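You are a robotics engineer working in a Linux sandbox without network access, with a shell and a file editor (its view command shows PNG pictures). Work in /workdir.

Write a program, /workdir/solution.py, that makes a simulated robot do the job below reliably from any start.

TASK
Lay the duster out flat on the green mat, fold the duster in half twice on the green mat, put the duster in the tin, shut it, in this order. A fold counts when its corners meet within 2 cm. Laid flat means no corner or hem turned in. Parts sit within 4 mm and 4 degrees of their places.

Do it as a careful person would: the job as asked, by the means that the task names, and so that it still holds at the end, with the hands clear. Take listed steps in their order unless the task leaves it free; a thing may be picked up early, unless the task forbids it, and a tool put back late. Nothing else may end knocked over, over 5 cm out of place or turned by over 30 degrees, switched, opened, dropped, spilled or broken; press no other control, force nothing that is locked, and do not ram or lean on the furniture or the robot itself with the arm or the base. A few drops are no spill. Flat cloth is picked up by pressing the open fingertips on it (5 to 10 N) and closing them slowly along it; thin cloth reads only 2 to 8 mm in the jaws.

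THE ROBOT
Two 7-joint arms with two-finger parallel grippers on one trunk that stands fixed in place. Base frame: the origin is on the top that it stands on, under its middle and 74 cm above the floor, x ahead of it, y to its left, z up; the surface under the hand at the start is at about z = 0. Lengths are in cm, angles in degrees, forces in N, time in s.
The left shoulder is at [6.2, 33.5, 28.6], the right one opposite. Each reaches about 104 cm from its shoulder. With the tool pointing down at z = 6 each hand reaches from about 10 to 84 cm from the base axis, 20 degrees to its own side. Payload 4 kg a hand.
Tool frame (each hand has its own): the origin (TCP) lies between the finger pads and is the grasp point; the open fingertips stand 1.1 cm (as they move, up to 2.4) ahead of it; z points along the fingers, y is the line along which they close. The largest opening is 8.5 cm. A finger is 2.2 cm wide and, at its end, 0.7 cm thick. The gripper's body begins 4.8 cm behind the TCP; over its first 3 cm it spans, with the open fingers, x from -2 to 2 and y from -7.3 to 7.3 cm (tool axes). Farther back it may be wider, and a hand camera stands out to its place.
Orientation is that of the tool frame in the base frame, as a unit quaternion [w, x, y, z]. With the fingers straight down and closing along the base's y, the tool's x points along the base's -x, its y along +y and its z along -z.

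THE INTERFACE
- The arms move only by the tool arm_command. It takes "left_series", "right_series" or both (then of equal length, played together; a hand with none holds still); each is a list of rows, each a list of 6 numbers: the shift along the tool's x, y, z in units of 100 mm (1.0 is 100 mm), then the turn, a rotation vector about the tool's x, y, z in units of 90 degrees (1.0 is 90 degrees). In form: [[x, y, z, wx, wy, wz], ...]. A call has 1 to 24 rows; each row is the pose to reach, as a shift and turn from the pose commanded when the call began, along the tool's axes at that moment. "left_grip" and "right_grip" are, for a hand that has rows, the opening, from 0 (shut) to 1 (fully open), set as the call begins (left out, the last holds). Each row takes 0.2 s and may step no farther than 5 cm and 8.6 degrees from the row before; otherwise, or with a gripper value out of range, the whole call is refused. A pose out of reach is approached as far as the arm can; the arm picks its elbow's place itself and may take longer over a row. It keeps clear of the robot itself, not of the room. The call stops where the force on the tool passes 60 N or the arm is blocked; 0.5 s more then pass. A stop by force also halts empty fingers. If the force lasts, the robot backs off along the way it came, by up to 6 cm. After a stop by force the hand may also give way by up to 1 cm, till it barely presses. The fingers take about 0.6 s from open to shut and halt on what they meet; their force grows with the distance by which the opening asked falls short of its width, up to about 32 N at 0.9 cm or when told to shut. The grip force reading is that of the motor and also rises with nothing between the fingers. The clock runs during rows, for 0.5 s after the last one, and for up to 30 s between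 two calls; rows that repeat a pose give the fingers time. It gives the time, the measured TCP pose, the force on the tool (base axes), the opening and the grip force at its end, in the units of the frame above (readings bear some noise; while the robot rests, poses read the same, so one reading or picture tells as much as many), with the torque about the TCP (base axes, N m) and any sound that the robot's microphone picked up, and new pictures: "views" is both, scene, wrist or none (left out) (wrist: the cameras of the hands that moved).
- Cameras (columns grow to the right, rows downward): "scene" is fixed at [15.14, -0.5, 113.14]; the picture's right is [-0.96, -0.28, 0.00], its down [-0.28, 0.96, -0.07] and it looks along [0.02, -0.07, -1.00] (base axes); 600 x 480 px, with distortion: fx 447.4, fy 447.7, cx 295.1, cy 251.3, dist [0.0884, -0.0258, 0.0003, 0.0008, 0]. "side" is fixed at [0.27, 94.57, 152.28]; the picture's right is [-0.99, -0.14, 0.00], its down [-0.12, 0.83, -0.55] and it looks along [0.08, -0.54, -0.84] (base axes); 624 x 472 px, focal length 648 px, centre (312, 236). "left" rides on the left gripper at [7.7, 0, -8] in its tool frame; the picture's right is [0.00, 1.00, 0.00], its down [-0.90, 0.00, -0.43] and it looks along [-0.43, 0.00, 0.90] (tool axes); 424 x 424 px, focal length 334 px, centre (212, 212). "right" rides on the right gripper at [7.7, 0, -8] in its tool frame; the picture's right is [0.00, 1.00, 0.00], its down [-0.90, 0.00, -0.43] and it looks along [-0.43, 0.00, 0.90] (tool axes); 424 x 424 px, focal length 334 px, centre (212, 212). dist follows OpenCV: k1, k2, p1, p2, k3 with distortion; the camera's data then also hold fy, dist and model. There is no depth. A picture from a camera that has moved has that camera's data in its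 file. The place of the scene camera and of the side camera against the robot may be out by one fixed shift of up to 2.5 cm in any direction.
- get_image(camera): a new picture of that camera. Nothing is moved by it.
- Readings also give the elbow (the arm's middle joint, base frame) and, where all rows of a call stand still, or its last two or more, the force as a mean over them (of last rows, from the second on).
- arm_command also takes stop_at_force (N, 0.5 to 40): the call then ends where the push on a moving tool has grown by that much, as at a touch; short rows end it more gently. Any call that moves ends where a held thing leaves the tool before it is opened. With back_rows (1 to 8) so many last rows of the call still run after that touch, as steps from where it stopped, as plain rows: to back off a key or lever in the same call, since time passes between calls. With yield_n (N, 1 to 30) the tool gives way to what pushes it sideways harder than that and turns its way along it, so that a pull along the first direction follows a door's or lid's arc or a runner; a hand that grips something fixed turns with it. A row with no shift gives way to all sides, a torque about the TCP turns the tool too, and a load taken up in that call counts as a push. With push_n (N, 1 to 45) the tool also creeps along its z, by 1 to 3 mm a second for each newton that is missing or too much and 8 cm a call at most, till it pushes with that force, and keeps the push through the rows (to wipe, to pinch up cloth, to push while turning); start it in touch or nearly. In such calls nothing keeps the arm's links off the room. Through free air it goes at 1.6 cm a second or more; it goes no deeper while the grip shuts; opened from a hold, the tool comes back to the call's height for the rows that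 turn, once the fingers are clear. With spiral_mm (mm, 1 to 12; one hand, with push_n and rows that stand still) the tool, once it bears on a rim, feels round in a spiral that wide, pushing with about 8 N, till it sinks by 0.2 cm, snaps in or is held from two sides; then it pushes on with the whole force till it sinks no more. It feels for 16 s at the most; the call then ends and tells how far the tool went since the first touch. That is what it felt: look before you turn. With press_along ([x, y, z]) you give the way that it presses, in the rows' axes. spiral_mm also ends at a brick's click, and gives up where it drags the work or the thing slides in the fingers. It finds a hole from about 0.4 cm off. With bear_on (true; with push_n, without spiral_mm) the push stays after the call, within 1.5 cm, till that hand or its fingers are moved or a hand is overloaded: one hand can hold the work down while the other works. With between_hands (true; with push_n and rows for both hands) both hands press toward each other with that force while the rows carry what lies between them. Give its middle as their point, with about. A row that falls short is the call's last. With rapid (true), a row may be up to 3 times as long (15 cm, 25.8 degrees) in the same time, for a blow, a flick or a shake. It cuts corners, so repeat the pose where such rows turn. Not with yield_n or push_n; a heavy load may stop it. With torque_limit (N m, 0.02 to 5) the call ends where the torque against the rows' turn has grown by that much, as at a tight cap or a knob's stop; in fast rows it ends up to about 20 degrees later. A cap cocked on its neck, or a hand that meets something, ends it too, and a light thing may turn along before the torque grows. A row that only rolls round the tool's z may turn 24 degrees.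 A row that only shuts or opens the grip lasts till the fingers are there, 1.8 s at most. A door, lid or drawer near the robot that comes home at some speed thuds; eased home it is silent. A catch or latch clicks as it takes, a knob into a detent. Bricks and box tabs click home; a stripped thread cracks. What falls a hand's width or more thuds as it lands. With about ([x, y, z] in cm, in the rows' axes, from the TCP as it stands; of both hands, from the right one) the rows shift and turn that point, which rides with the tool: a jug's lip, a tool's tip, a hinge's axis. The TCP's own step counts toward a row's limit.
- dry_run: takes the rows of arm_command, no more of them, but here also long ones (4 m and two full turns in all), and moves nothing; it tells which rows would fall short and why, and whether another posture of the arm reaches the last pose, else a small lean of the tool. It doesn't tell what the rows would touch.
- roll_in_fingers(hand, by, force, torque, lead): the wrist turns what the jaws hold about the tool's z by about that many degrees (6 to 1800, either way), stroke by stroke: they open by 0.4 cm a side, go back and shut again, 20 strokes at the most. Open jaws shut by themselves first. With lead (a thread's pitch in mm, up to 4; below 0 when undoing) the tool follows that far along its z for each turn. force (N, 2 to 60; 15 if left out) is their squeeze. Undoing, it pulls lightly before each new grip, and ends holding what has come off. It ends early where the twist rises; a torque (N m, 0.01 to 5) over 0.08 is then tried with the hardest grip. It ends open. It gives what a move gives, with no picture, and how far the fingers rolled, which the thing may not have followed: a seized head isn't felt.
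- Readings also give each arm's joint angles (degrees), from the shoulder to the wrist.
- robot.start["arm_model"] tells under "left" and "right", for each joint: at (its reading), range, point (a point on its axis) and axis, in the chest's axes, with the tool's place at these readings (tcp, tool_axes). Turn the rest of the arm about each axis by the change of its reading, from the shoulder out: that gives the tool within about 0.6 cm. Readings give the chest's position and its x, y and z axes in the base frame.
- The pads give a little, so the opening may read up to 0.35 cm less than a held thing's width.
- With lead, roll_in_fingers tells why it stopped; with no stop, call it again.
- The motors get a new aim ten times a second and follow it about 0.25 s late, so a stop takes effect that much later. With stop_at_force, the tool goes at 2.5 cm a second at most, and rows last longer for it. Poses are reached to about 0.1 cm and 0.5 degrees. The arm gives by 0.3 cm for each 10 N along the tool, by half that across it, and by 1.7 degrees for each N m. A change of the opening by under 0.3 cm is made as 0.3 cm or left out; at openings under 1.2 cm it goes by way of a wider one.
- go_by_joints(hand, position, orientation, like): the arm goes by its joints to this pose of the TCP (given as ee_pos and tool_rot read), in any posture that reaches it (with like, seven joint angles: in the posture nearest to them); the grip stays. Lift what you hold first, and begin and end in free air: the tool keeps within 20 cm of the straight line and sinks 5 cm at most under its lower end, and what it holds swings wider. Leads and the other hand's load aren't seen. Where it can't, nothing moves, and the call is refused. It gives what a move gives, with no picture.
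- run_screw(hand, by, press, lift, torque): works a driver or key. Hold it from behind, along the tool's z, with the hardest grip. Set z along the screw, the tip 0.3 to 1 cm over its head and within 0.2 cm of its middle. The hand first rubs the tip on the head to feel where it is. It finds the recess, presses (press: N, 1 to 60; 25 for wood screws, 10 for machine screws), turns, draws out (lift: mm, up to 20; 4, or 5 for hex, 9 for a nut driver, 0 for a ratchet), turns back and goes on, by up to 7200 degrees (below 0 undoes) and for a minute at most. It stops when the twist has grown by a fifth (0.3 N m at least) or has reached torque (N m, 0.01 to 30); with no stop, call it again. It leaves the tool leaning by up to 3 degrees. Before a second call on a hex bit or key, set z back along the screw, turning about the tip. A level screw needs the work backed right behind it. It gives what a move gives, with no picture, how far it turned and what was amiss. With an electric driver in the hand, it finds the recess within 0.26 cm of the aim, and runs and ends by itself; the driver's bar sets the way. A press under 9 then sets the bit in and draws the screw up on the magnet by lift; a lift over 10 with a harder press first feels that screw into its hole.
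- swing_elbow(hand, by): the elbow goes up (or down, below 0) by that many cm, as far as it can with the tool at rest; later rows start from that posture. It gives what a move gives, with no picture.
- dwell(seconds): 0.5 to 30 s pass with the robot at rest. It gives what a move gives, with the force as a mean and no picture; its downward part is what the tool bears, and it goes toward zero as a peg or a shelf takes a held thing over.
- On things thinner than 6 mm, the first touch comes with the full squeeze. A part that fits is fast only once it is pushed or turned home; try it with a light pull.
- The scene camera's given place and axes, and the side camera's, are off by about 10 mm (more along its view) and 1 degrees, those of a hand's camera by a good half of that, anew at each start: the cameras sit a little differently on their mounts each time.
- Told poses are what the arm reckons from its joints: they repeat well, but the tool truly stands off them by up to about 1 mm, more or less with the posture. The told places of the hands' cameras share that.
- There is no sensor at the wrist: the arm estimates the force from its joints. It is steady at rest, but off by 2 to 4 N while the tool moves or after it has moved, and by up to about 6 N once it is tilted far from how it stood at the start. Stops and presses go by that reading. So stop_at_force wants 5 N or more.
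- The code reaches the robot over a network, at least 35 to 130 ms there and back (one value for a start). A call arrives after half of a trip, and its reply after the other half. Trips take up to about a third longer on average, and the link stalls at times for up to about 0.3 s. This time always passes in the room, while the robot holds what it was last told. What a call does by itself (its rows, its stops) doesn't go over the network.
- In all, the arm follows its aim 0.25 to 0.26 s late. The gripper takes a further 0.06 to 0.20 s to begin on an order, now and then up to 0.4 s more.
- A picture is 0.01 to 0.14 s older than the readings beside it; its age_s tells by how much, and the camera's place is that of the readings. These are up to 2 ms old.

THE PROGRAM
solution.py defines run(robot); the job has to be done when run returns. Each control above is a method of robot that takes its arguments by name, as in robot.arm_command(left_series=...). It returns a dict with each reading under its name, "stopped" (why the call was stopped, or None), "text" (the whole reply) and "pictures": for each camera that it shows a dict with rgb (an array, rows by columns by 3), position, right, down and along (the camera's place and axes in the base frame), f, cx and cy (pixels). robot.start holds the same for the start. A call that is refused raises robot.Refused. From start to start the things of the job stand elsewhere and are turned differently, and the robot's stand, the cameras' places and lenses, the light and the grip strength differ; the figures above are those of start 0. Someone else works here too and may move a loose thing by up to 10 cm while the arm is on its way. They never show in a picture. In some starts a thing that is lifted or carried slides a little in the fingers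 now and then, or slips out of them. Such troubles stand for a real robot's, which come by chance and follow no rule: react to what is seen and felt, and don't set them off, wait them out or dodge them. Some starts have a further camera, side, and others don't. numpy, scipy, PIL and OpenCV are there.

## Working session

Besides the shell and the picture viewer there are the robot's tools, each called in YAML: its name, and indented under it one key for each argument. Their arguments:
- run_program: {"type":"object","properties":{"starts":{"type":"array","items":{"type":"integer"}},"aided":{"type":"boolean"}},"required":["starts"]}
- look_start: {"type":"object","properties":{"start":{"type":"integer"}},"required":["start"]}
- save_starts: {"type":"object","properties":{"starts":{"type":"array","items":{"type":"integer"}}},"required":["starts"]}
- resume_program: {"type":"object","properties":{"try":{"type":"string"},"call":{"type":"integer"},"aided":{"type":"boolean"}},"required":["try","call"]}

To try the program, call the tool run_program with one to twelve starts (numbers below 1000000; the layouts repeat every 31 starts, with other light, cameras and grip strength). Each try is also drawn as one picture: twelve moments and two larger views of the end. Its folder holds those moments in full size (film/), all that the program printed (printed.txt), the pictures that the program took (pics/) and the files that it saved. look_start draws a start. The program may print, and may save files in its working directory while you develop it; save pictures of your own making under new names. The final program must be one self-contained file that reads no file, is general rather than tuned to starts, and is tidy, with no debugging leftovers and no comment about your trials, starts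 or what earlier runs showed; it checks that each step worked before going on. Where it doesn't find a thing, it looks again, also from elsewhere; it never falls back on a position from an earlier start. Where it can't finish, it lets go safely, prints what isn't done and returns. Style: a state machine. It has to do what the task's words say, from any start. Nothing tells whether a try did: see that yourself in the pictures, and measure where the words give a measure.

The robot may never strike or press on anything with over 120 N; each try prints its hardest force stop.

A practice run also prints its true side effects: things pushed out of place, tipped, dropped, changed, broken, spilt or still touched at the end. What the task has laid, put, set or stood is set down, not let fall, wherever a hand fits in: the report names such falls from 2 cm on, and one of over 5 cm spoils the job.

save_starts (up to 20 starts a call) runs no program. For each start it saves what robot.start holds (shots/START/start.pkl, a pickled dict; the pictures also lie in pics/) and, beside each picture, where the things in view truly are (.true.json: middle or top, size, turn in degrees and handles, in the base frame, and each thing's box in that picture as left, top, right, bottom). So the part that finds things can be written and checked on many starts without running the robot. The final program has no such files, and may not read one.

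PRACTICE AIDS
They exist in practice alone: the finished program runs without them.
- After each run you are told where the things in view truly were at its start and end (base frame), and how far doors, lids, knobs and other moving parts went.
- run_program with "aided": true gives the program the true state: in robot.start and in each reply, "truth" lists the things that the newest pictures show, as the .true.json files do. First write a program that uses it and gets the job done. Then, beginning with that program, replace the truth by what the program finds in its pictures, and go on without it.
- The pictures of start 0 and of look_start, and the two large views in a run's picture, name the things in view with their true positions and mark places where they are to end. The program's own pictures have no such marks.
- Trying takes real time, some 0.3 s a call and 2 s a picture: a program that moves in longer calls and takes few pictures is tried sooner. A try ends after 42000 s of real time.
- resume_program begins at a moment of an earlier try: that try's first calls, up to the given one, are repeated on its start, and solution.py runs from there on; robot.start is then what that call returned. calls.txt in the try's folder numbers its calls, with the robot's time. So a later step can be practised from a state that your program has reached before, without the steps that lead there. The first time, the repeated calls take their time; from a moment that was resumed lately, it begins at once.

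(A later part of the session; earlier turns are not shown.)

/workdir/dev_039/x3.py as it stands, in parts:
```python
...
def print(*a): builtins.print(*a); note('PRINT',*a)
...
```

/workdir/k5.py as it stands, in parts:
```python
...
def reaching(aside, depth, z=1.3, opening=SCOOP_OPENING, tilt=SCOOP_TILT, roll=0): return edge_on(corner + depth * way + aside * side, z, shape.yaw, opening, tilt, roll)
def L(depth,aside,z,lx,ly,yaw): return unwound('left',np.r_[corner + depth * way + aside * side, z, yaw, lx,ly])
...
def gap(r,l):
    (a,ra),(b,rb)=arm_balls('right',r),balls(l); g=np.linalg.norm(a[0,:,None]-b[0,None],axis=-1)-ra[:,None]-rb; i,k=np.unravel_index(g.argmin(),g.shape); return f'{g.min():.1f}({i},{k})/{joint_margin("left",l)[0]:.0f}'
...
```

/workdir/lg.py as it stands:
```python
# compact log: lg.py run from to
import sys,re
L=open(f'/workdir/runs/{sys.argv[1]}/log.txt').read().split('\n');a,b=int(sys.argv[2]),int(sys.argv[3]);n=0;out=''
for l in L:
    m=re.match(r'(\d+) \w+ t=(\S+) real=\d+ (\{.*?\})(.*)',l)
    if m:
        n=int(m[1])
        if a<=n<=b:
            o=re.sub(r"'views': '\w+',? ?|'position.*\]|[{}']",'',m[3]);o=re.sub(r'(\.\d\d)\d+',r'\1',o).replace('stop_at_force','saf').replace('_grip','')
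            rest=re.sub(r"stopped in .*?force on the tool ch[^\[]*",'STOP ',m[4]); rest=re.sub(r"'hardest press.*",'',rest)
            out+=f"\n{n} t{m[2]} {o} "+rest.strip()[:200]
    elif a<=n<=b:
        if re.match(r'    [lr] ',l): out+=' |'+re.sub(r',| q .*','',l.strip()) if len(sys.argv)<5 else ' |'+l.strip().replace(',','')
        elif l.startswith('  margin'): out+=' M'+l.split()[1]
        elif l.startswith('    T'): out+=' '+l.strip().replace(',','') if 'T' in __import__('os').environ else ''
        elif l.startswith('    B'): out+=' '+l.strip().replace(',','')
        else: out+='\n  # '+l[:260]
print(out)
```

```bash
cd /workdir; cat >> k5.py <<'E'
print()
for roll in (35,25):
 for yaw in (-40,-20,0,20,40):
  for lx,ly in ((0,25),(5,30),(10,30),(10,38)):
    print(roll,yaw,lx,ly,*[gap(reaching(e,d,roll=roll),L(3.9,2.2,H,lx,ly,yaw)) for H in (6,) for e,d in ((4.8,3),(4.8,3.5),(5.5,3.5))],'|',gap(reaching(7.4,3.5,roll=roll/2),L(3.3,1.7,4.6,lx,ly,yaw)),gap(reaching(10,3.5),L(2.8,1.2,2.6,lx,ly,yaw)))
E
python3 k5.py | tail -40
```

```text
35 -40 0 25 -0.3(5,4)/3 -0.6(5,4)/3 -0.2(5,4)/3 | -1.6(5,4)/4 -1.1(5,4)/5
35 -40 5 30 0.7(5,4)/5 0.4(5,4)/5 0.8(5,4)/5 | -0.6(5,4)/6 -0.4(5,4)/7
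35 -40 10 30 1.3(5,4)/9 1.0(5,4)/9 1.4(5,4)/9 | 0.2(5,4)/10 0.4(5,4)/11
35 -40 10 38 2.0(5,4)/6 1.7(5,4)/6 2.1(5,4)/6 | 0.6(5,4)/7 0.7(5,4)/8
35 -20 0 25 0.3(5,4)/3 0.1(5,4)/3 0.6(5,4)/3 | -0.4(7,4)/4 -0.4(7,4)/5
35 -20 5 30 1.3(5,4)/5 1.1(5,4)/5 1.1(9,4)/5 | 0.6(5,4)/6 0.2(9,4)/7
35 -20 10 30 1.2(9,4)/9 1.0(9,4)/9 0.4(9,4)/9 | 0.3(9,4)/10 -0.1(9,4)/11
35 -20 10 38 1.9(9,4)/6 1.6(9,4)/6 1.1(9,4)/6 | 1.0(9,4)/7 0.8(9,4)/8
35 0 0 25 0.8(9,4)/3 0.7(9,4)/3 0.1(9,4)/3 | -0.1(9,4)/4 -0.9(9,4)/5
35 0 5 30 0.5(9,4)/5 0.3(9,4)/5 -0.2(9,4)/5 | -0.3(9,4)/6 -0.6(9,4)/7
35 0 10 30 -0.1(9,4)/9 -0.4(9,4)/9 -0.8(9,4)/9 | -0.8(9,4)/10 -0.7(9,4)/11
35 0 10 38 0.7(9,4)/6 0.3(9,4)/6 -0.0(9,4)/6 | 0.0(9,4)/7 0.3(9,4)/8
35 20 0 25 -0.4(9,4)/3 -0.6(9,4)/3 -1.0(9,4)/3 | -1.1(9,4)/4 -1.2(9,4)/5
35 20 5 30 -0.5(9,4)/5 -0.8(9,4)/5 -1.1(9,4)/5 | -1.0(9,4)/6 -0.6(9,4)/7
35 20 10 30 -1.0(9,4)/9 -1.4(9,4)/9 -1.6(9,4)/9 | -1.4(9,4)/10 -0.5(9,4)/11
35 20 10 38 -0.0(9,4)/6 -0.5(9,4)/6 -0.6(9,4)/6 | -0.4(9,4)/7 0.5(9,4)/8
35 40 0 25 -0.9(9,4)/3 -1.2(9,4)/3 -1.5(9,4)/3 | -1.3(9,4)/4 -0.6(9,4)/5
35 40 5 30 -0.7(9,4)/5 -1.2(9,4)/5 -1.2(9,4)/5 | -1.0(9,4)/6 0.1(9,4)/7
35 40 10 30 -1.0(9,4)/9 -1.5(9,4)/9 -1.4(9,4)/9 | -1.0(9,4)/10 0.3(9,4)/11
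35 40 10 38 0.1(9,4)/6 -0.4(9,4)/6 -0.4(9,4)/6 | -0.0(9,4)/7 1.3(9,4)/8
25 -40 0 25 -1.4(5,4)/3 -1.6(5,4)/3 -1.4(5,4)/3 | -2.2(5,4)/4 -1.1(5,4)/5
25 -40 5 30 -0.5(5,4)/5 -0.8(5,4)/5 -0.4(5,4)/5 | -1.3(5,4)/6 -0.4(5,4)/7
25 -40 10 30 0.0(5,4)/9 -0.3(5,4)/9 0.2(5,4)/9 | -0.5(5,4)/10 0.4(5,4)/11
25 -40 10 38 0.8(5,4)/6 0.4(5,4)/6 0.8(5,4)/6 | -0.1(5,4)/7 0.7(5,4)/8
25 -20 0 25 -0.9(5,4)/3 -1.0(5,4)/3 -0.6(5,4)/3 | -0.9(5,4)/4 -0.4(7,4)/5
25 -20 5 30 0.0(5,4)/5 -0.2(5,4)/5 0.3(5,4)/5 | -0.1(5,4)/6 0.2(9,4)/7
25 -20 10 30 0.6(5,4)/9 0.4(5,4)/9 0.9(5,4)/9 | 0.7(5,4)/10 -0.1(9,4)/11
25 -20 10 38 1.2(5,4)/6 0.9(5,4)/6 1.4(5,4)/6 | 1.0(5,4)/7 0.8(9,4)/8
25 0 0 25 0.2(5,4)/3 0.1(5,4)/3 0.5(7,4)/3 | -0.2(7,4)/4 -0.9(9,4)/5
25 0 5 30 1.0(5,4)/5 0.9(5,2)/5 1.3(9,4)/5 | 0.4(9,4)/6 -0.6(9,4)/7
25 0 10 30 1.3(9,4)/9 1.1(9,4)/9 0.6(9,4)/9 | -0.1(9,4)/10 -0.7(9,4)/11
25 0 10 38 1.6(3,0)/6 1.4(6,0)/6 1.3(9,4)/6 | 0.7(9,4)/7 0.3(9,4)/8
25 20 0 25 1.1(5,2)/3 0.8(6,2)/3 0.4(9,4)/3 | -0.3(9,4)/4 -1.2(9,4)/5
25 20 5 30 0.9(9,4)/5 0.6(9,4)/5 0.2(9,4)/5 | -0.3(9,4)/6 -0.6(9,4)/7
25 20 10 30 0.3(9,4)/9 -0.0(9,4)/9 -0.4(9,4)/9 | -0.7(9,4)/10 -0.5(9,4)/11
25 20 10 38 1.1(9,4)/6 0.7(9,4)/6 0.5(9,4)/6 | 0.2(9,4)/7 0.5(9,4)/8
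25 40 0 25 0.4(9,4)/3 0.1(9,4)/3 -0.2(9,4)/3 | -0.7(9,4)/4 -0.6(9,4)/5
25 40 5 30 0.4(9,4)/5 -0.0(9,4)/5 -0.2(9,4)/5 | -0.4(9,4)/6 0.1(9,4)/7
25 40 10 30 -0.1(9,4)/9 -0.5(9,4)/9 -0.7(9,4)/9 | -0.6(9,4)/10 0.3(9,4)/11
25 40 10 38 0.8(9,4)/6 0.4(9,4)/6 0.3(9,4)/6 | 0.4(9,4)/7 1.3(9,4)/8
```

```bash
cd /workdir; grep -h -B4 -A3 "thing left" runs/0[34]*/log.txt | grep -E "thing left|^    [lr] |B tin" | cut -c1-170 | head -60; cat dev/fake.py | head -100
```

```text
    r [33.95, 6.67, 2.67] F [-2.6, -2.3, 3.4] w 0.0 25.7 q [56, 45, 0, 97, 2, 39, 58] e [23, -9, 58]
    r [33.95, 6.67, 2.67] F [-2.5, -2.4, 3.2] w 0.0 25.6 q [56, 45, 0, 97, 2, 39, 58] e [23, -9, 58]
177 arm_ t=364.4 real=2092 {} stopped in row 1 (right hand): the held thing left the tool; the commanded pose is now the measured one 
    r [33.96, 6.66, 3.13] F [1.5, -1.7, 0.2] w 0.0 26.1 q [56, 44, 0, 97, 2, 39, 58] e [23, -9, 59]
    r [33.84, 6.82, 2.7] F [-0.4, -0.8, 1.0] w 0.0 26.1 q [56, 45, 0, 97, 3, 39, 57] e [23, -9, 58]
    r [33.84, 6.82, 2.7] F [-0.4, -0.7, 0.6] w 0.0 26.1 q [56, 45, 0, 97, 3, 39, 57] e [23, -9, 58]
187 arm_ t=375.9 real=2162 {} stopped in row 1 (right hand): the held thing left the tool; the commanded pose is now the measured one 
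    r [33.81, 6.78, 3.27] F [0.3, -1.8, -0.7] w 0.0 26.2 q [56, 44, 0, 97, 3, 40, 57] e [23, -9, 59]
    r [34.59, 7.8, 2.54] F [-0.4, -1.2, 1.7] w 0.0 23.8 q [56, 46, 0, 94, 3, 41, 57] e [23, -8, 58]
    r [34.59, 7.8, 2.55] F [-0.3, -1.4, 1.6] w 0.0 24.0 q [56, 46, 0, 94, 3, 41, 57] e [23, -8, 58]
197 arm_ t=387.6 real=2226 {} stopped in row 1 (right hand): the held thing left the tool; the commanded pose is now the measured one 
    r [34.57, 7.77, 3.15] F [0.6, 0.3, 0.4] w 0.0 23.7 q [56, 46, 0, 94, 3, 41, 57] e [23, -9, 58]
    l [37.23, 9.98, 18.33] F [-2.7, -0.1, -1.6] w 0.24 33.9 q [35, 19, -1, 108, 0, 52, -50] e [18, 25, 68]
    r [12.51, 4.01, 18.26] F [1.9, -0.1, 0.5] w 0.31 3.8 q [88, 18, 11, 111, -4, 52, -72] e [7, -20, 69]
128 arm_ t=282.0 real=1739 {'views': 'both'} stopped in row 14 (right hand): the held thing left the tool; the commanded pose is now the measured one 
    l [33.22, 25.65, 4.46] F [0.4, 0.1, 1.4] w 0.24 34.0 q [15, 28, 0, 136, 1, 16, -30] e [25, 28, 66]
    r [8.49, 19.26, 4.29] F [-0.4, 0.7, 0.3] w 0.0 26.8 q [91, 42, 7, 99, -10, 31, -75] e [6, -4, 59]
    l [15.23, -6.55, 3.05] F [0.8, -1.0, 0.9] w 0.12 32.7 q [63, 41, -21, 112, 27, 34, 4] e [19, 9, 60]
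47 arm_ t=113.7 real=333 {} stopped in row 20 (left hand): the held thing left the tool; the commanded pose is now the measured one 
    l [32.02, 29.91, 3.5] F [0.4, -0.7, 1.0] w 0.0 26.1 q [-15, 35, -28, 132, 32, 28, 58] e [29, 40, 63]
    l [13.06, -5.66, 3.0] F [0.0, 0.8, -1.5] w 0.05 40.5 q [70, 39, -14, 114, 17, 31, -12] e [16, 8, 61]
47 arm_ t=107.7 real=316 {} stopped in row 14 (left hand): the held thing left the tool; the commanded pose is now the measured one 
    l [25.89, 10.35, 3.47] F [-2.0, -1.3, 0.2] w 0.0 33.3 q [32, 33, -21, 132, 36, 20, 31] e [26, 21, 64]
    r [10.05, -2.35, 2.94] F [-2.7, 3.9, 8.6] w 1.48 2.0 q [55, 41, -8, 122, -29, 36, -29] e [22, -11, 61]
64 arm_ t=146.9 real=664 {'right_grip': 0.058823529411764705, 'push_n': 5.4} stopped in row 1 (right hand): the held thing left the tool; the commanded pose is now the me
    r [9.97, -2.75, 2.81] F [-0.3, -1.9, 3.5] w 0.55 0.0 q [56, 41, -8, 123, -28, 36, -29] e [22, -11, 60]
    r [15.14, 1.59, 2.64] F [0.3, 0.0, 1.3] w 4.0 0.0 q [74, 36, 0, 122, -4, 24, -46] e [13, -10, 63]
    r [15.12, 1.63, 2.6] F [-0.3, -0.7, 5.7] w 4.04 0.3 q [74, 36, 0, 122, -4, 23, -45] e [13, -10, 63]
145 arm_ t=298.8 real=1665 {'right_grip': np.float64(0.16470588235294117), 'push_n': 6.7} stopped in row 3 (right hand): the held thing left the tool; the commanded pose 
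    r [15.12, 1.98, 2.78] F [-0.2, -1.2, 1.5] w 1.2 0.1 q [73, 36, 0, 122, -4, 23, -45] e [14, -10, 63]
    r [15.13, 2.01, 2.75] F [-0.2, -1.8, 3.8] w 0.36 0.3 q [73, 36, -1, 122, -4, 22, -45] e [14, -10, 63]
    r [36.88, 3.52, 2.44] F [-2.0, 0.0, 3.1] w 4.05 0.3 q [42, 46, -13, 98, 17, 40, 43] e [29, -13, 58]
    r [36.91, 3.55, 2.41] F [-2.5, -1.0, 8.2] w 4.05 1.4 q [42, 46, -13, 98, 17, 40, 43] e [29, -13, 58]
116 arm_ t=240.2 real=1182 {'right_grip': np.float64(0.16470588235294117), 'push_n': 9.0} stopped in row 3 (right hand): the held thing left the tool; the commanded pose 
    r [36.8, 3.61, 2.62] F [0.0, -0.2, 2.1] w 1.48 0.7 q [42, 46, -13, 98, 17, 40, 43] e [29, -13, 58]
    r [36.83, 3.66, 2.58] F [-1.2, -0.6, 6.2] w 0.45 1.1 q [42, 46, -13, 98, 17, 40, 43] e [29, -13, 58]
    r [10.4, -3.02, 2.78] F [-0.5, -0.8, 9.9] w 4.12 0.8 q [64, 41, 0, 119, -27, 43, -19] e [19, -8, 60]
    r [10.43, -2.75, 2.97] F [-1.5, 4.1, 9.8] w 1.48 2.5 q [64, 41, 0, 118, -27, 43, -20] e [19, -8, 60]
75 arm_ t=166.3 real=684 {'right_grip': 0.058823529411764705, 'push_n': 6.5} stopped in row 2 (right hand): the held thing left the tool; the commanded pose is now the me
    r [10.43, -3.11, 2.81] F [0.4, 0.9, 3.3] w 0.56 0.1 q [64, 41, 1, 118, -27, 43, -20] e [19, -8, 60]
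    r [10.55, -3.04, 2.76] F [-1.4, 0.7, 5.2] w 0.0 20.2 q [64, 42, 1, 118, -27, 43, -20] e [19, -8, 60]
    l [12.51, -7.31, 3.1] F [-0.5, -0.7, 0.2] w 0.15 35.8 q [67, 41, -21, 111, 26, 34, 2] e [17, 8, 60]
49 arm_ t=115.6 real=559 {} stopped in row 24 (left hand): the held thing left the tool; the commanded pose is now the measured one 
    l [31.97, 29.98, 3.49] F [0.4, -2.1, 0.5] w 0.0 28.5 q [-13, 34, -25, 132, 29, 26, 50] e [29, 39, 63]
    l [24.37, 27.37, 2.88] F [2.2, 8.9, 10.9] w 3.04 5.0 q [-11, 35, -24, 140, 20, 21, -29] e [30, 38, 63]
269 arm_ t=570.4 real=3315 {'left_grip': np.float64(0.2529411764705882), 'push_n': 10.2} stopped in row 3 (left hand): the held thing left the tool; the commanded pose is
    l [24.37, 26.99, 2.95] F [0.4, 0.5, 1.5] w 2.05 0.5 q [-13, 36, -26, 141, 19, 20, -28] e [30, 39, 63]
    r [33.42, 4.76, 2.74] F [-0.3, -1.7, 6.2] w 0.0 29.6 q [54, 43, -1, 101, 3, 37, 51] e [23, -10, 59]
    r [33.42, 4.76, 2.74] F [-0.2, -1.7, 6.1] w 0.0 29.7 q [54, 43, -1, 101, 3, 37, 51] e [23, -10, 59]
100 arm_ t=225.8 real=1100 {} stopped in row 1 (right hand): the held thing left the tool; the commanded pose is now the measured one 
    r [33.38, 4.76, 3.12] F [0.5, 0.1, -0.1] w 0.0 30.0 q [54, 43, -1, 101, 3, 37, 51] e [23, -10, 59]
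    r [33.67, 5.05, 2.69] F [-1.8, -3.6, 5.1] w 0.0 31.9 q [54, 44, -1, 100, 4, 37, 51] e [24, -10, 59]
    r [33.67, 5.05, 2.69] F [-1.9, -3.7, 5.3] w 0.0 32.3 q [54, 44, -1, 100, 4, 37, 51] e [24, -10, 59]
112 arm_ t=242.4 real=1223 {} stopped in row 1 (right hand): the held thing left the tool; the commanded pose is now the measured one 
    r [33.69, 5.05, 3.14] F [-0.4, -1.4, -0.8] w 0.0 32.0 q [54, 43, -1, 100, 4, 38, 51] e [23, -10, 59]
    l [32.18, 26.95, 2.59] F [0.1, -2.3, 1.8] w 4.03 0.5 q [9, 32, -8, 138, 27, 13, -152] e [28, 30, 64]
    l [32.18, 26.95, 2.56] F [-1.5, -1.1, 8.4] w 4.03 1.0 q [8, 32, -8, 138, 27, 13, -152] e [28, 30, 64]
131 arm_ t=271.3 real=1453 {'left_grip': np.float64(0.16470588235294117), 'push_n': 8.6} stopped in row 3 (left hand): the held thing left the tool; the commanded pose is
    l [31.91, 26.85, 2.77] F [-1.4, -1.3, 1.8] w 1.37 0.4 q [8, 32, -9, 138, 26, 14, -151] e [28, 30, 64]
    l [31.88, 26.84, 2.76] F [-0.5, -2.5, 5.3] w 0.4 1.2 q [8, 32, -9, 138, 26, 14, -151] e [28, 30, 64]
# kinematic stand-in for the robot with a crude renderer, to check plans offline:  fake.py LAYOUT
import numpy as np,pickle,copy,sys,cv2,json,time
from scipy.spatial.transform import Rotation as Rot
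class Fake:
    class Refused(Exception): pass
    def __init__(s,n,S,flat=None):
        s.S=S; start=pickle.load(open(f'/workdir/shots/{n}/start.pkl','rb')); T={t['name']:t for t in json.load(open(f'/workdir/shots/{n}/pics/000_scene.true.json'))['things']}
        s.pics=start['pictures']; s.r={k:v for k,v in start.items() if k not in('pictures','arm_model')}; s.r.update(stopped=None,text=''); s.t=0
        s.tin=S.Rect(T['tin']['centre'],T['tin']['yaw'],18.6,5); s.lid=S.Rect(T['tin lid']['centre'],T['tin lid']['yaw'],18.8,1.5)
        c=np.array(T['duster']['own_corners'])[:,:2]; d=c[3]-c[2]; d/=np.linalg.norm(d); n_=np.array([d[1],-d[0]]); m=(c[2]+c[3])/2
        s.poly=np.array([c[2],c[2]+6*(d+n_),m+7*n_,c[3]+6*(n_-d),c[3],c[3]-6*(n_+d),m-8*n_,c[2]+6*(d-n_)]); s.own=[6,7,0,4]
        if flat: s.poly=S.Rect(flat[:2],flat[2],flat[3:5]).corners(); s.own=[0,1,2,3]
        s.rng=np.random.default_rng(n); s.held={}; s.start=s.reply(['scene','left','right'])
    def picture(s,c):
        S=s.S; p=dict(s.pics[c])
        if c in S.HANDS:
            P,R=s.tcp(c); p.update(position=(P+R@[7.7,0,-8]).tolist(),right=R[:,1].tolist(),down=(R@[-.9026,0,-.4305]).tolist(),along=(R@[-.4305,0,.9026]).tolist())
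        p.pop('dist',None); H,W=p['rgb'].shape[:2]; v,u=np.indices((H,W)); A=np.array([p['right'],p['down'],p['along']])
        ray=np.dstack([(u-p['cx'])/p['f'],(v-p['cy'])/p.get('fy',p['f']),np.ones((H,W))])@A; o=np.array(p['position'])
        g=lambda z:o[:2]+ray[...,:2]*((z-o[2])/np.minimum(ray[...,2:],-1e-3))
        im=np.full((H,W,3),150,np.uint8); im[S.Rect((15,17),0,(36.6,37.6)).outside(g(.2))<0]=(40,100,65)
        for z in(0,2.5,5): im[s.tin.outside(g(z))<0]=(30,50,105)
        G=np.zeros((1400,1400),np.uint8); cv2.fillPoly(G,[np.int32((s.poly+60)*10)],1); q=np.clip((g(.3)+60)*10+.5,0,1399).astype(int); im[(G[q[...,1],q[...,0]]>0)&((s.tin.outside(g(5))<-.5)|(s.tin.outside(s.poly.mean(0))>0))]=(170,130,20)
        for z in(s.lid.top-1.5,s.lid.top): im[s.lid.outside(g(z))<0]=(30,50,105)
        im[np.linalg.norm(g(s.lid.top+1.2)-s.lid.centre,axis=-1)<1.4]=160
        p['rgb']=im; return p
    def tcp(s,h): w,x,y,z=s.r[h+'_tool_rot']; return np.array(s.r[h+'_ee_pos']),Rot.from_quat([x,y,z,w]).as_matrix()
    def where(s,h): a=s.S.Arms.__new__(s.S.Arms); a.reading=s.r; return a.where(h)
    def reply(s,cams):
        s.r['time']=round(s.t,1)
        return dict(copy.deepcopy(s.r),pictures={c:s.picture(c) for c in cams},truth=[dict(name='duster',centre=s.poly.mean(0).tolist(),own_corners=np.c_[s.poly[s.own],[.3]*4].round(1).tolist(),top_z=1,lies_open=.5),dict(name='tin',top=0)]+[dict(name=k,centre=b.centre.round(2).tolist(),yaw=b.yaw,tilt=0) for k,b in(('tin',s.tin),('tin lid',s.lid))] if cams else [])
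    def _set(s,h,p,R):
        S=s.S; x,y,z,w=Rot.from_matrix(R).as_quat(); s.r[h+'_ee_pos']=p.round(2).tolist(); s.r[h+'_tool_rot']=[w,x,y,z]
        q,e,_=S.posture(h,s.where(h)); s.r[h+'_joint angles']=(q[0]*S.MIRROR[h]).tolist(); s.r[h+'_elbow']=e[0].tolist()
    def arm_command(s,**k):
        S=s.S; s.top=0; s.r['stopped']=None; hs=[h for h in S.HANDS if h+'_series' in k]; old={h:s.where(h) for h in hs}
        for h in hs:
            rows=np.array(k[h+'_series']); p,R=s.tcp(h); z=np.vstack([np.zeros(6),rows]); m=3 if k.get('rapid') else 1
            Q=Rot.from_rotvec(z[:,3:]*90,degrees=True); w=old[h]
            if len(rows)>24 or np.linalg.norm(np.diff(z[:,:3],axis=0),axis=1).max()>.5*m or np.degrees((Q[:-1].inv()*Q[1:]).magnitude()).max()>8.6*m: raise s.Refused('step')
            if h+'_grip' in k:
                s.r[h+'_grip_width']=k[h+'_grip']*8.5
                if k[h+'_grip']>.05: s.held.pop(h,None)
                elif h not in s.held:
                    if w[2]<1.9 and cv2.pointPolygonTest(np.float32(s.poly),tuple(map(float,w[:2])),True)>-.5: s.held[h]='poly'
                    elif np.linalg.norm(w[:2]-s.lid.centre)<1.5: s.held[h]='lid'
                    elif abs(s.tin.outside(w[:2]))<1.5: s.held[h]='tin'
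                if h in s.held: s.r[h+'_grip_width']=dict(poly=1.2 if cv2.contourArea(np.float32(s.poly))<450 and len(s.poly)==4 else .22,tin=.4,lid=2.5)[s.held[h]]
            for r in rows: s._set(h,p+R@r[:3]*10,R@Rot.from_rotvec(r[3:]*90,degrees=True).as_matrix()); s.top=max(s.top,s.where(h)[2])
            floor={'tin':2.2,'lid':1.7+4.3*(S.dist(s.where(h)[:2],s.tin.centre)<3)}.get(s.held.get(h),.3)
            if 'stop_at_force' in k and s.where(h)[2]<floor: p,R=s.tcp(h); s._set(h,p+[0,0,floor-s.where(h)[2]],R); s.r['stopped']='force'
            if 'push_n' in k and h+'_grip' not in k and h not in s.held and S.dist(old[h][:2],s.where(h)[:2])>.5:
                w=s.where(h); t=np.radians(np.clip(w[3]-old[h][3],-2,9)); s.poly=(s.poly-old[h][:2])@np.array([[np.cos(t),np.sin(t)],[-np.sin(t),np.cos(t)]])+w[:2]
        cloth=[h for h in s.held if s.held[h]=='poly']
        if len(cloth)==2 and len(hs)==2:
            a,b=s.where('left'),s.where('right'); m=(a+b)[:2]/2; d=(a-b)[:2]/S.dist(a[:2],b[:2]); n=np.array([d[1],-d[0]]); mv=m-(old['left']+old['right'])[:2]/2
            if abs(mv@n)>2: s.dirn=n*np.sign(mv@n)
            if max(a[2],b[2])>1.9 and abs(mv@n)>0: s.high=max(s.top,getattr(s,'high',0))
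            wide=S.dist(a[:2],b[:2])>17; rnd=lambda k:s.rng.normal(size=2)*k
            if min(a[2],b[2])<3.8 and getattr(s,'high',0)>8:
                if s.high>28: r=S.Rect(m-9.4*s.dirn+rnd(1),S.heading(d)+rnd(3)[0],27.7)
                elif wide: r=S.Rect(m-5.2*s.dirn+rnd(.5),S.heading(d)+rnd(1.5)[0],(28,14.2))
                elif s.high>18: r=S.Rect(s.tin.centre,s.tin.yaw,14.2)
                else: r=S.Rect(m-5.2*s.dirn+rnd(.5),S.heading(d)+rnd(2)[0],14.2)
                s.poly=r.corners(); s.own=[0,1,2,3]; s.high=0
        else:
            for h in hs:
                if h in s.held:
                    w=s.where(h); t=np.radians(w[3]-old[h][3]); R=np.array([[np.cos(t),np.sin(t)],[-np.sin(t),np.cos(t)]])
                    if s.held[h]=='poly':
                        area=cv2.contourArea(np.float32(s.poly))
                        if len(s.poly)==4 and area<250:
                            if s.tin.outside(w[:2])<0 and w[2]<4: s.poly=S.Rect(s.tin.centre,s.tin.yaw,14.2).corners()
                        elif len(s.poly)==4 and area<450:
                            if s.top>8 and 1.8<w[2]<4: s.poly=S.Rect(w[:2]+[0,2.2],0,14.2).corners()
                        elif len(cloth)==1 and S.dist(w[:2],old[h][:2])>12:
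                            u=S.unit(-95+s.rng.normal()*8); v=np.array([-u[1],u[0]]); c=w[:2]
                            u=S.unit(-108+s.rng.normal()*5); v=np.array([-u[1],u[0]]); s.poly=np.array([c-2*u,c+8*u-4*v,c+22*u-9*v,c+36*u,c+20*u+16*v,c+14*u+10*v,c+9*u+5*v]); s.own=[0,2,3,4]
                    else:
                        b=getattr(s,s.held[h]); b.centre=(b.centre-old[h][:2])@R+w[:2]; b.yaw+=np.degrees(t)
                        if s.held[h]=='lid': b.top+=w[2]-old[h][2]
        s.t+=len(rows)*.2+.6; v=k.get('views','none')
        return s.reply((hs if v in('wrist','both') else [])+(['scene'] if v in('scene','both') else []))
    def go_by_joints(s,hand,position,orientation,like):
        w,x,y,z=orientation; s.r[hand+'_joint angles']=like; s._set(hand,np.array(position),Rot.from_quat([x,y,z,w]).as_matrix()); return s.reply([])
    def dwell(s,seconds): s.t+=seconds; return s.reply([])
    def get_image(s,camera): r=s.reply([camera]); return dict(time=None,pictures=r['pictures'],text='',truth=r['truth'])
if __name__=='__main__':
    import os; sys.path.insert(0,'/workdir'); import solution as S
    n=int(sys.argv[1]); d=f'/workdir/runs/fake_start{n}'; os.system(f'rm -rf {d}; mkdir -p {d}'); os.chdir(d)
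    f=Fake(n%31,S,[float(v) for v in sys.argv[2:]]); t=time.process_time(); S.run(f); print('sim',round(f.t),'cpu',round(time.process_time()-t))
```

```bash
cd /workdir; for s in 128 143 144 146; do n=$(grep -E "^STATE shut" runs/040_start$s/log.txt | head -1 | awk '{print $5}'); echo == $s; python3 lg.py 040_start$s $n 400 | grep -E "left the|B tin|seat|put_lid|w 2\.[0-9]" | sed -E 's/F \[[^]]*\]//; s/stopped in//; s/; the commanded.*one//' | cut -c1-170 | head -22; done; echo; grep -l "thing left" runs/0[34]*/log.txt | wc -l;  for f in runs/03[3-9]*/log.txt runs/040*/log.txt; do awk -v f=$f '/^STATE/{st=$2} /thing left/{ if ($0 !~ /push_n/ && $0 !~ /row 1 /) print f, st, $1, $0}' $f | sed -E 's/arm_.*stopped in//; s/the held.*//' ; done
```

```text
== 128
209 t460.9   |r [38.4 -18.38 26.78]  w 8.48 0.1 B tin [41.7 -15.0 2.5] -139.0 0 B tin lid [27.8 -41.8 1.8] -78.0 0
212 t466.9   |r [23.94 -44.59 23.27]  w 8.48 0.0 B tin [41.7 -15.0 2.5] -139.0 0 B tin lid [27.8 -41.8 1.8] -78.0 0
215 t473.7 right: 0.0  |r [28.03 -42.1 4.11]  w 2.76 29.5 M1.8
216 t475.6   row 7 (right hand): the held thing left the tool |r [31.3 -35.78 10.24]  w 0.0 24.4
  # == seat_lid [. right [27.8, -42.1, 1.8, -15.1, 5.1, -1.1] [41.9, -15.1, 6.1, 13.8, 5.0, 1.5]] -> False
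  # == put_lid_on [. .] -> False
220 t481.3   |r [37.13 -13.85 26.81]  w 8.52 0.1 B tin [41.7 -15.0 2.5] -139.0 0 B tin lid [28.8 -39.9 1.8] -74.0 0
222 t485.5   |r [27.97 -37.1 23.36]  w 8.52 0.1 B tin [41.7 -15.0 2.5] -139.0 0 B tin lid [28.8 -39.9 1.8] -74.0 0
225 t491.9 right: 0.0  |r [29.03 -39.98 4.12]  w 2.84 29.8 M1.9
226 t495.6   |r [42.02 -15.14 10.3]  w 2.84 30.0 M0.6
227 t497.4 saf: 6 STOP |r [42.07 -15.08 8.42]  w 2.84 29.8
228 t498.7 push_n: 7.1  |r [42.06 -15.08 8.41]  M [-0.28 0.0 0.09] w 2.84 30.2
  # == seat_lid [. right [28.9, -39.9, 1.8, -30.0, 4.4, -2.4] [41.8, -15.1, 6.1, -5.4, 4.9, -0.3]] -> True M0.7
  # == put_lid_on [. .] -> True
232 t504.2   |r [36.85 -14.98 27.61]  w 8.52 0.0 B tin [41.7 -15.0 2.5] -139.0 0 B tin lid [41.8 -15.0 6.1] -49.0 0
== 143
223 t483.2   |r [27.35 -17.38 26.84]  w 8.51 0.0 B tin [32.2 -17.4 2.5] -89.0 0 B tin lid [29.7 -44.0 1.8] 13.0 0
226 t494.4   |r [25.73 -46.66 23.36]  w 8.51 0.1 B tin [32.2 -17.4 2.5] -89.0 0 B tin lid [29.7 -44.0 1.8] 13.0 0
229 t500.8 right: 0.0  |r [29.82 -43.97 4.06]  w 2.83 20.9 M2.5
230 t502.4   row 5 (right hand): the held thing left the tool |r [30.07 -41.5 10.21]  w 0.0 15.1
  # == seat_lid [. right [29.7, -44.1, 1.8, 29.7, 4.1, 2.5] [32.2, -17.3, 6.1, 17.5, 4.5, 1.6]] -> False
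  # == put_lid_on [. .] -> False
234 t508.2   |r [27.94 -19.75 26.88]  w 8.51 0.1 B tin [32.2 -17.4 2.5] -89.0 0 B tin lid [29.6 -43.9 1.8] 13.0 0
237 t515.2   |r [25.41 -46.48 23.33]  w 8.51 0.1 B tin [32.2 -17.4 2.5] -89.0 0 B tin lid [29.6 -43.9 1.8] 13.0 0
240 t521.1 right: 0.0  |r [29.59 -43.83 4.07]  w 2.83 20.7 M2.4
241 t522.7   row 6 (right hand): the held thing left the tool |r [30.19 -38.44 10.24]  w 0.0 16.4
  # == seat_lid [. right [29.4, -43.9, 1.8, 30.0, 4.1, 2.4] [32.1, -17.4, 6.1, 18.3, 4.5, 1.5]] -> False
  # == put_lid_on [. .] -> False
245 t528.2   |r [27.8 -19.91 26.81]  w 8.51 0.0 B tin [32.2 -17.4 2.5] -89.0 0 B tin lid [29.5 -43.4 1.8] 12.0 0
248 t535.4   |r [25.23 -46.33 23.33]  w 8.51 0.1 B tin [32.2 -17.4 2.5] -89.0 0 B tin lid [29.5 -43.4 1.8] 12.0 0
251 t541.1 right: 0.0  |r [29.67 -43.37 4.18]  w 2.83 20.8 M2.3
252 t544.5   |r [32.21 -17.26 10.38]  w 2.8 21.0 M0.7
253 t546.0 saf: 6 STOP |r [32.26 -17.28 9.36]  w 2.8 21.2 M1.8
254 t549.6   |r [29.44 -43.42 5.19]  w 2.8 20.4 M-0.1
255 t551.0 saf: 6 STOP |r [29.69 -43.4 4.33]  w 2.77 20.8
  # == seat_lid [. right [29.5, -43.5, 1.9, 29.9, 4.3, 2.7] [32.1, -17.4, 6.2, 18.9, 4.7, 1.8]] -> False M0.9
  # == put_lid_on [. .] -> False
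259 t557.1   |r [27.64 -19.86 26.85]  w 8.51 0.1 B tin [32.2 -17.4 2.5] -89.0 0 B tin lid [29.5 -43.5 1.8] 3.0 0
== 144
213 t439.3   |r [47.85 -2.68 26.85]  w 8.52 0.0 B tin [49.1 2.0 2.5] 79.0 0 B tin lid [39.7 -37.2 1.8] -146.0 0
215 t444.6   |r [37.31 -41.43 23.5]  w 8.52 0.2 B tin [49.1 2.0 2.5] 79.0 0 B tin lid [39.7 -37.2 1.8] -146.0 0
218 t450.1 right: 0.0  |r [39.75 -37.29 4.01]  w 2.8 24.4 M2.6
219 t452.6   row 11 (right hand): the held thing left the tool |r [43.57 -21.05 10.16]  w 0.0 20.2
  # == seat_lid [. right [39.7, -37.3, 1.7, 59.6, 0.2, 0.1] [49.1, 2.0, 6.0, 15.1, 0.2, -0.1]] -> False
  # == put_lid_on [. .] -> False
223 t457.7   |r [45.57 -1.52 26.76]  w 8.52 0.0 B tin [49.1 2.0 2.5] 79.0 0 B tin lid [42.4 -25.8 1.8] -160.0 0
226 t464.3   |r [36.26 -40.73 23.35]  w 8.52 0.0 B tin [49.1 2.0 2.5] 79.0 0 B tin lid [42.4 -25.8 1.8] -160.0 0
228 t466.8   |r [38.89 -29.44 23.36]  w 8.52 0.1 B tin [49.1 2.0 2.5] 79.0 0 B tin lid [42.4 -25.8 1.8] -160.0 0
231 t472.2 right: 0.0  |r [42.44 -25.77 4.02]  w 2.8 24.9 M2.6
232 t475.8   |r [49.06 2.03 10.26]  w 2.8 25.1 M0.5
233 t477.6 saf: 6 STOP |r [49.12 2.07 8.32]  w 2.8 24.9
234 t478.8 push_n: 11.2  |r [49.11 2.06 8.32]  M [0.24 -0.03 0.23] w 2.8 24.9
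  # == seat_lid [. right [42.4, -25.8, 1.7, 44.8, -0.1, 0.3] [49.1, 2.0, 6.0, 14.3, 0.0, 0.3]] -> True M0.6
  # == put_lid_on [. .] -> True
238 t483.7   |r [44.3 0.73 27.64]  w 8.52 0.0 B tin [49.1 2.0 2.5] 79.0 0 B tin lid [49.1 2.0 6.1] 168.0 0
== 146
201 t435.9   |r [31.78 -13.86 26.81]  w 8.53 0.0 B tin [36.7 -13.9 2.5] 95.0 0 B tin lid [34.8 -42.9 1.8] 176.0 0
204 t445.1   |r [30.09 -44.05 23.38]  w 8.53 0.1 B tin [36.7 -13.9 2.5] 95.0 0 B tin lid [34.8 -42.9 1.8] 176.0 0
207 t450.6 right: 0.0  |r [34.88 -42.91 4.0]  w 2.85 39.2 M2.6
208 t454.2   |r [36.7 -13.94 10.25]  w 2.79 38.9 M0.5
209 t455.7 saf: 6 STOP |r [36.75 -13.95 8.98]  w 2.79 38.3 M1.6
210 t459.1   row 15 (right hand): the held thing left the tool |r [34.95 -42.91 7.49]  w 0.0 30.7
  # == seat_lid [. right [34.9, -42.9, 1.7, 14.9, -0.0, 0.1] [36.8, -13.9, 6.0, 23.6, -0.0, 0.1]] -> False
  # == put_lid_on [. .] -> False
216 t468.8   |r [31.96 -15.23 26.87]  w 8.53 0.1 B tin [36.7 -13.9 2.5] 95.0 0 B tin lid [35.0 -41.6 1.8] 172.0 0
219 t476.9   |r [30.01 -44.22 23.36]  w 8.53 0.0 B tin [36.7 -13.9 2.5] 95.0 0 B tin lid [35.0 -41.6 1.8] 172.0 0
222 t482.4 right: 0.0  |r [35.02 -41.61 4.04]  w 2.79 38.7 M2.7
223 t486.0   |r [36.8 -13.89 10.08]  w 2.79 38.4 M0.5
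224 t487.8 saf: 6 STOP |r [36.79 -13.95 8.32]  w 2.79 39.2
225 t488.9 push_n: 8.8  |r [36.78 -13.94 8.32]  M [-0.27 -0.17 -0.02] w 2.79 38.7
  # == seat_lid [. right [35.0, -41.6, 1.7, 15.1, -0.1, -0.4] [36.8, -13.9, 6.0, 27.5, 0.0, -0.4]] -> True M0.6
  # == put_lid_on [. .] -> True
229 t493.9   |r [32.42 -16.47 27.61]  w 8.53 0.1 B tin [36.7 -13.9 2.5] 95.0 0 B tin lid [36.8 -13.9 6.1] -175.0 0

46
runs/034_start0/log.txt fold_twice 153 153  row 6 (right hand): 
runs/034_start0/log.txt fold_twice 171 171  row 6 (right hand): 
runs/034_start10/log.txt fold_twice 212 212  row 7 (right hand): 
runs/034_start10/log.txt fold_twice 230 230  row 8 (right hand): 
runs/034_start15/log.txt fold_twice 317 317  row 8 (right hand): 
runs/034_start23/log.txt fold_twice 245 245  row 8 (right hand): 
runs/034_start23/log.txt fold_twice 267 267  row 7 (right hand): 
runs/034_start4/log.txt spread 48 48  row 15 (left hand): 
runs/034_start5/log.txt fold_twice 164 164  row 6 (right hand): 
runs/034_start5/log.txt fold_twice 225 225  row 9 (right hand): 
runs/035_start3/log.txt spread 49 49  row 23 (left hand): 
runs/035_start4/log.txt spread 49 49  row 15 (left hand): 
runs/035_start4/log.txt shut 229 229  row 5 (right hand): 
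runs/036_start4/log.txt spread 48 48  row 12 (left hand): 
runs/037_start17/log.txt spread 59 59  row 12 (left hand): 
runs/037_start17/log.txt spread 203 203  row 6 (left hand): 
runs/040_start128/log.txt shut 216 216  row 7 (right hand): 
runs/040_start143/log.txt shut 230 230  row 5 (right hand): 
runs/040_start143/log.txt shut 241 241  row 6 (right hand): 
runs/040_start144/log.txt shut 219 219  row 11 (right hand): 
runs/040_start146/log.txt shut 210 210  row 15 (right hand): 
```

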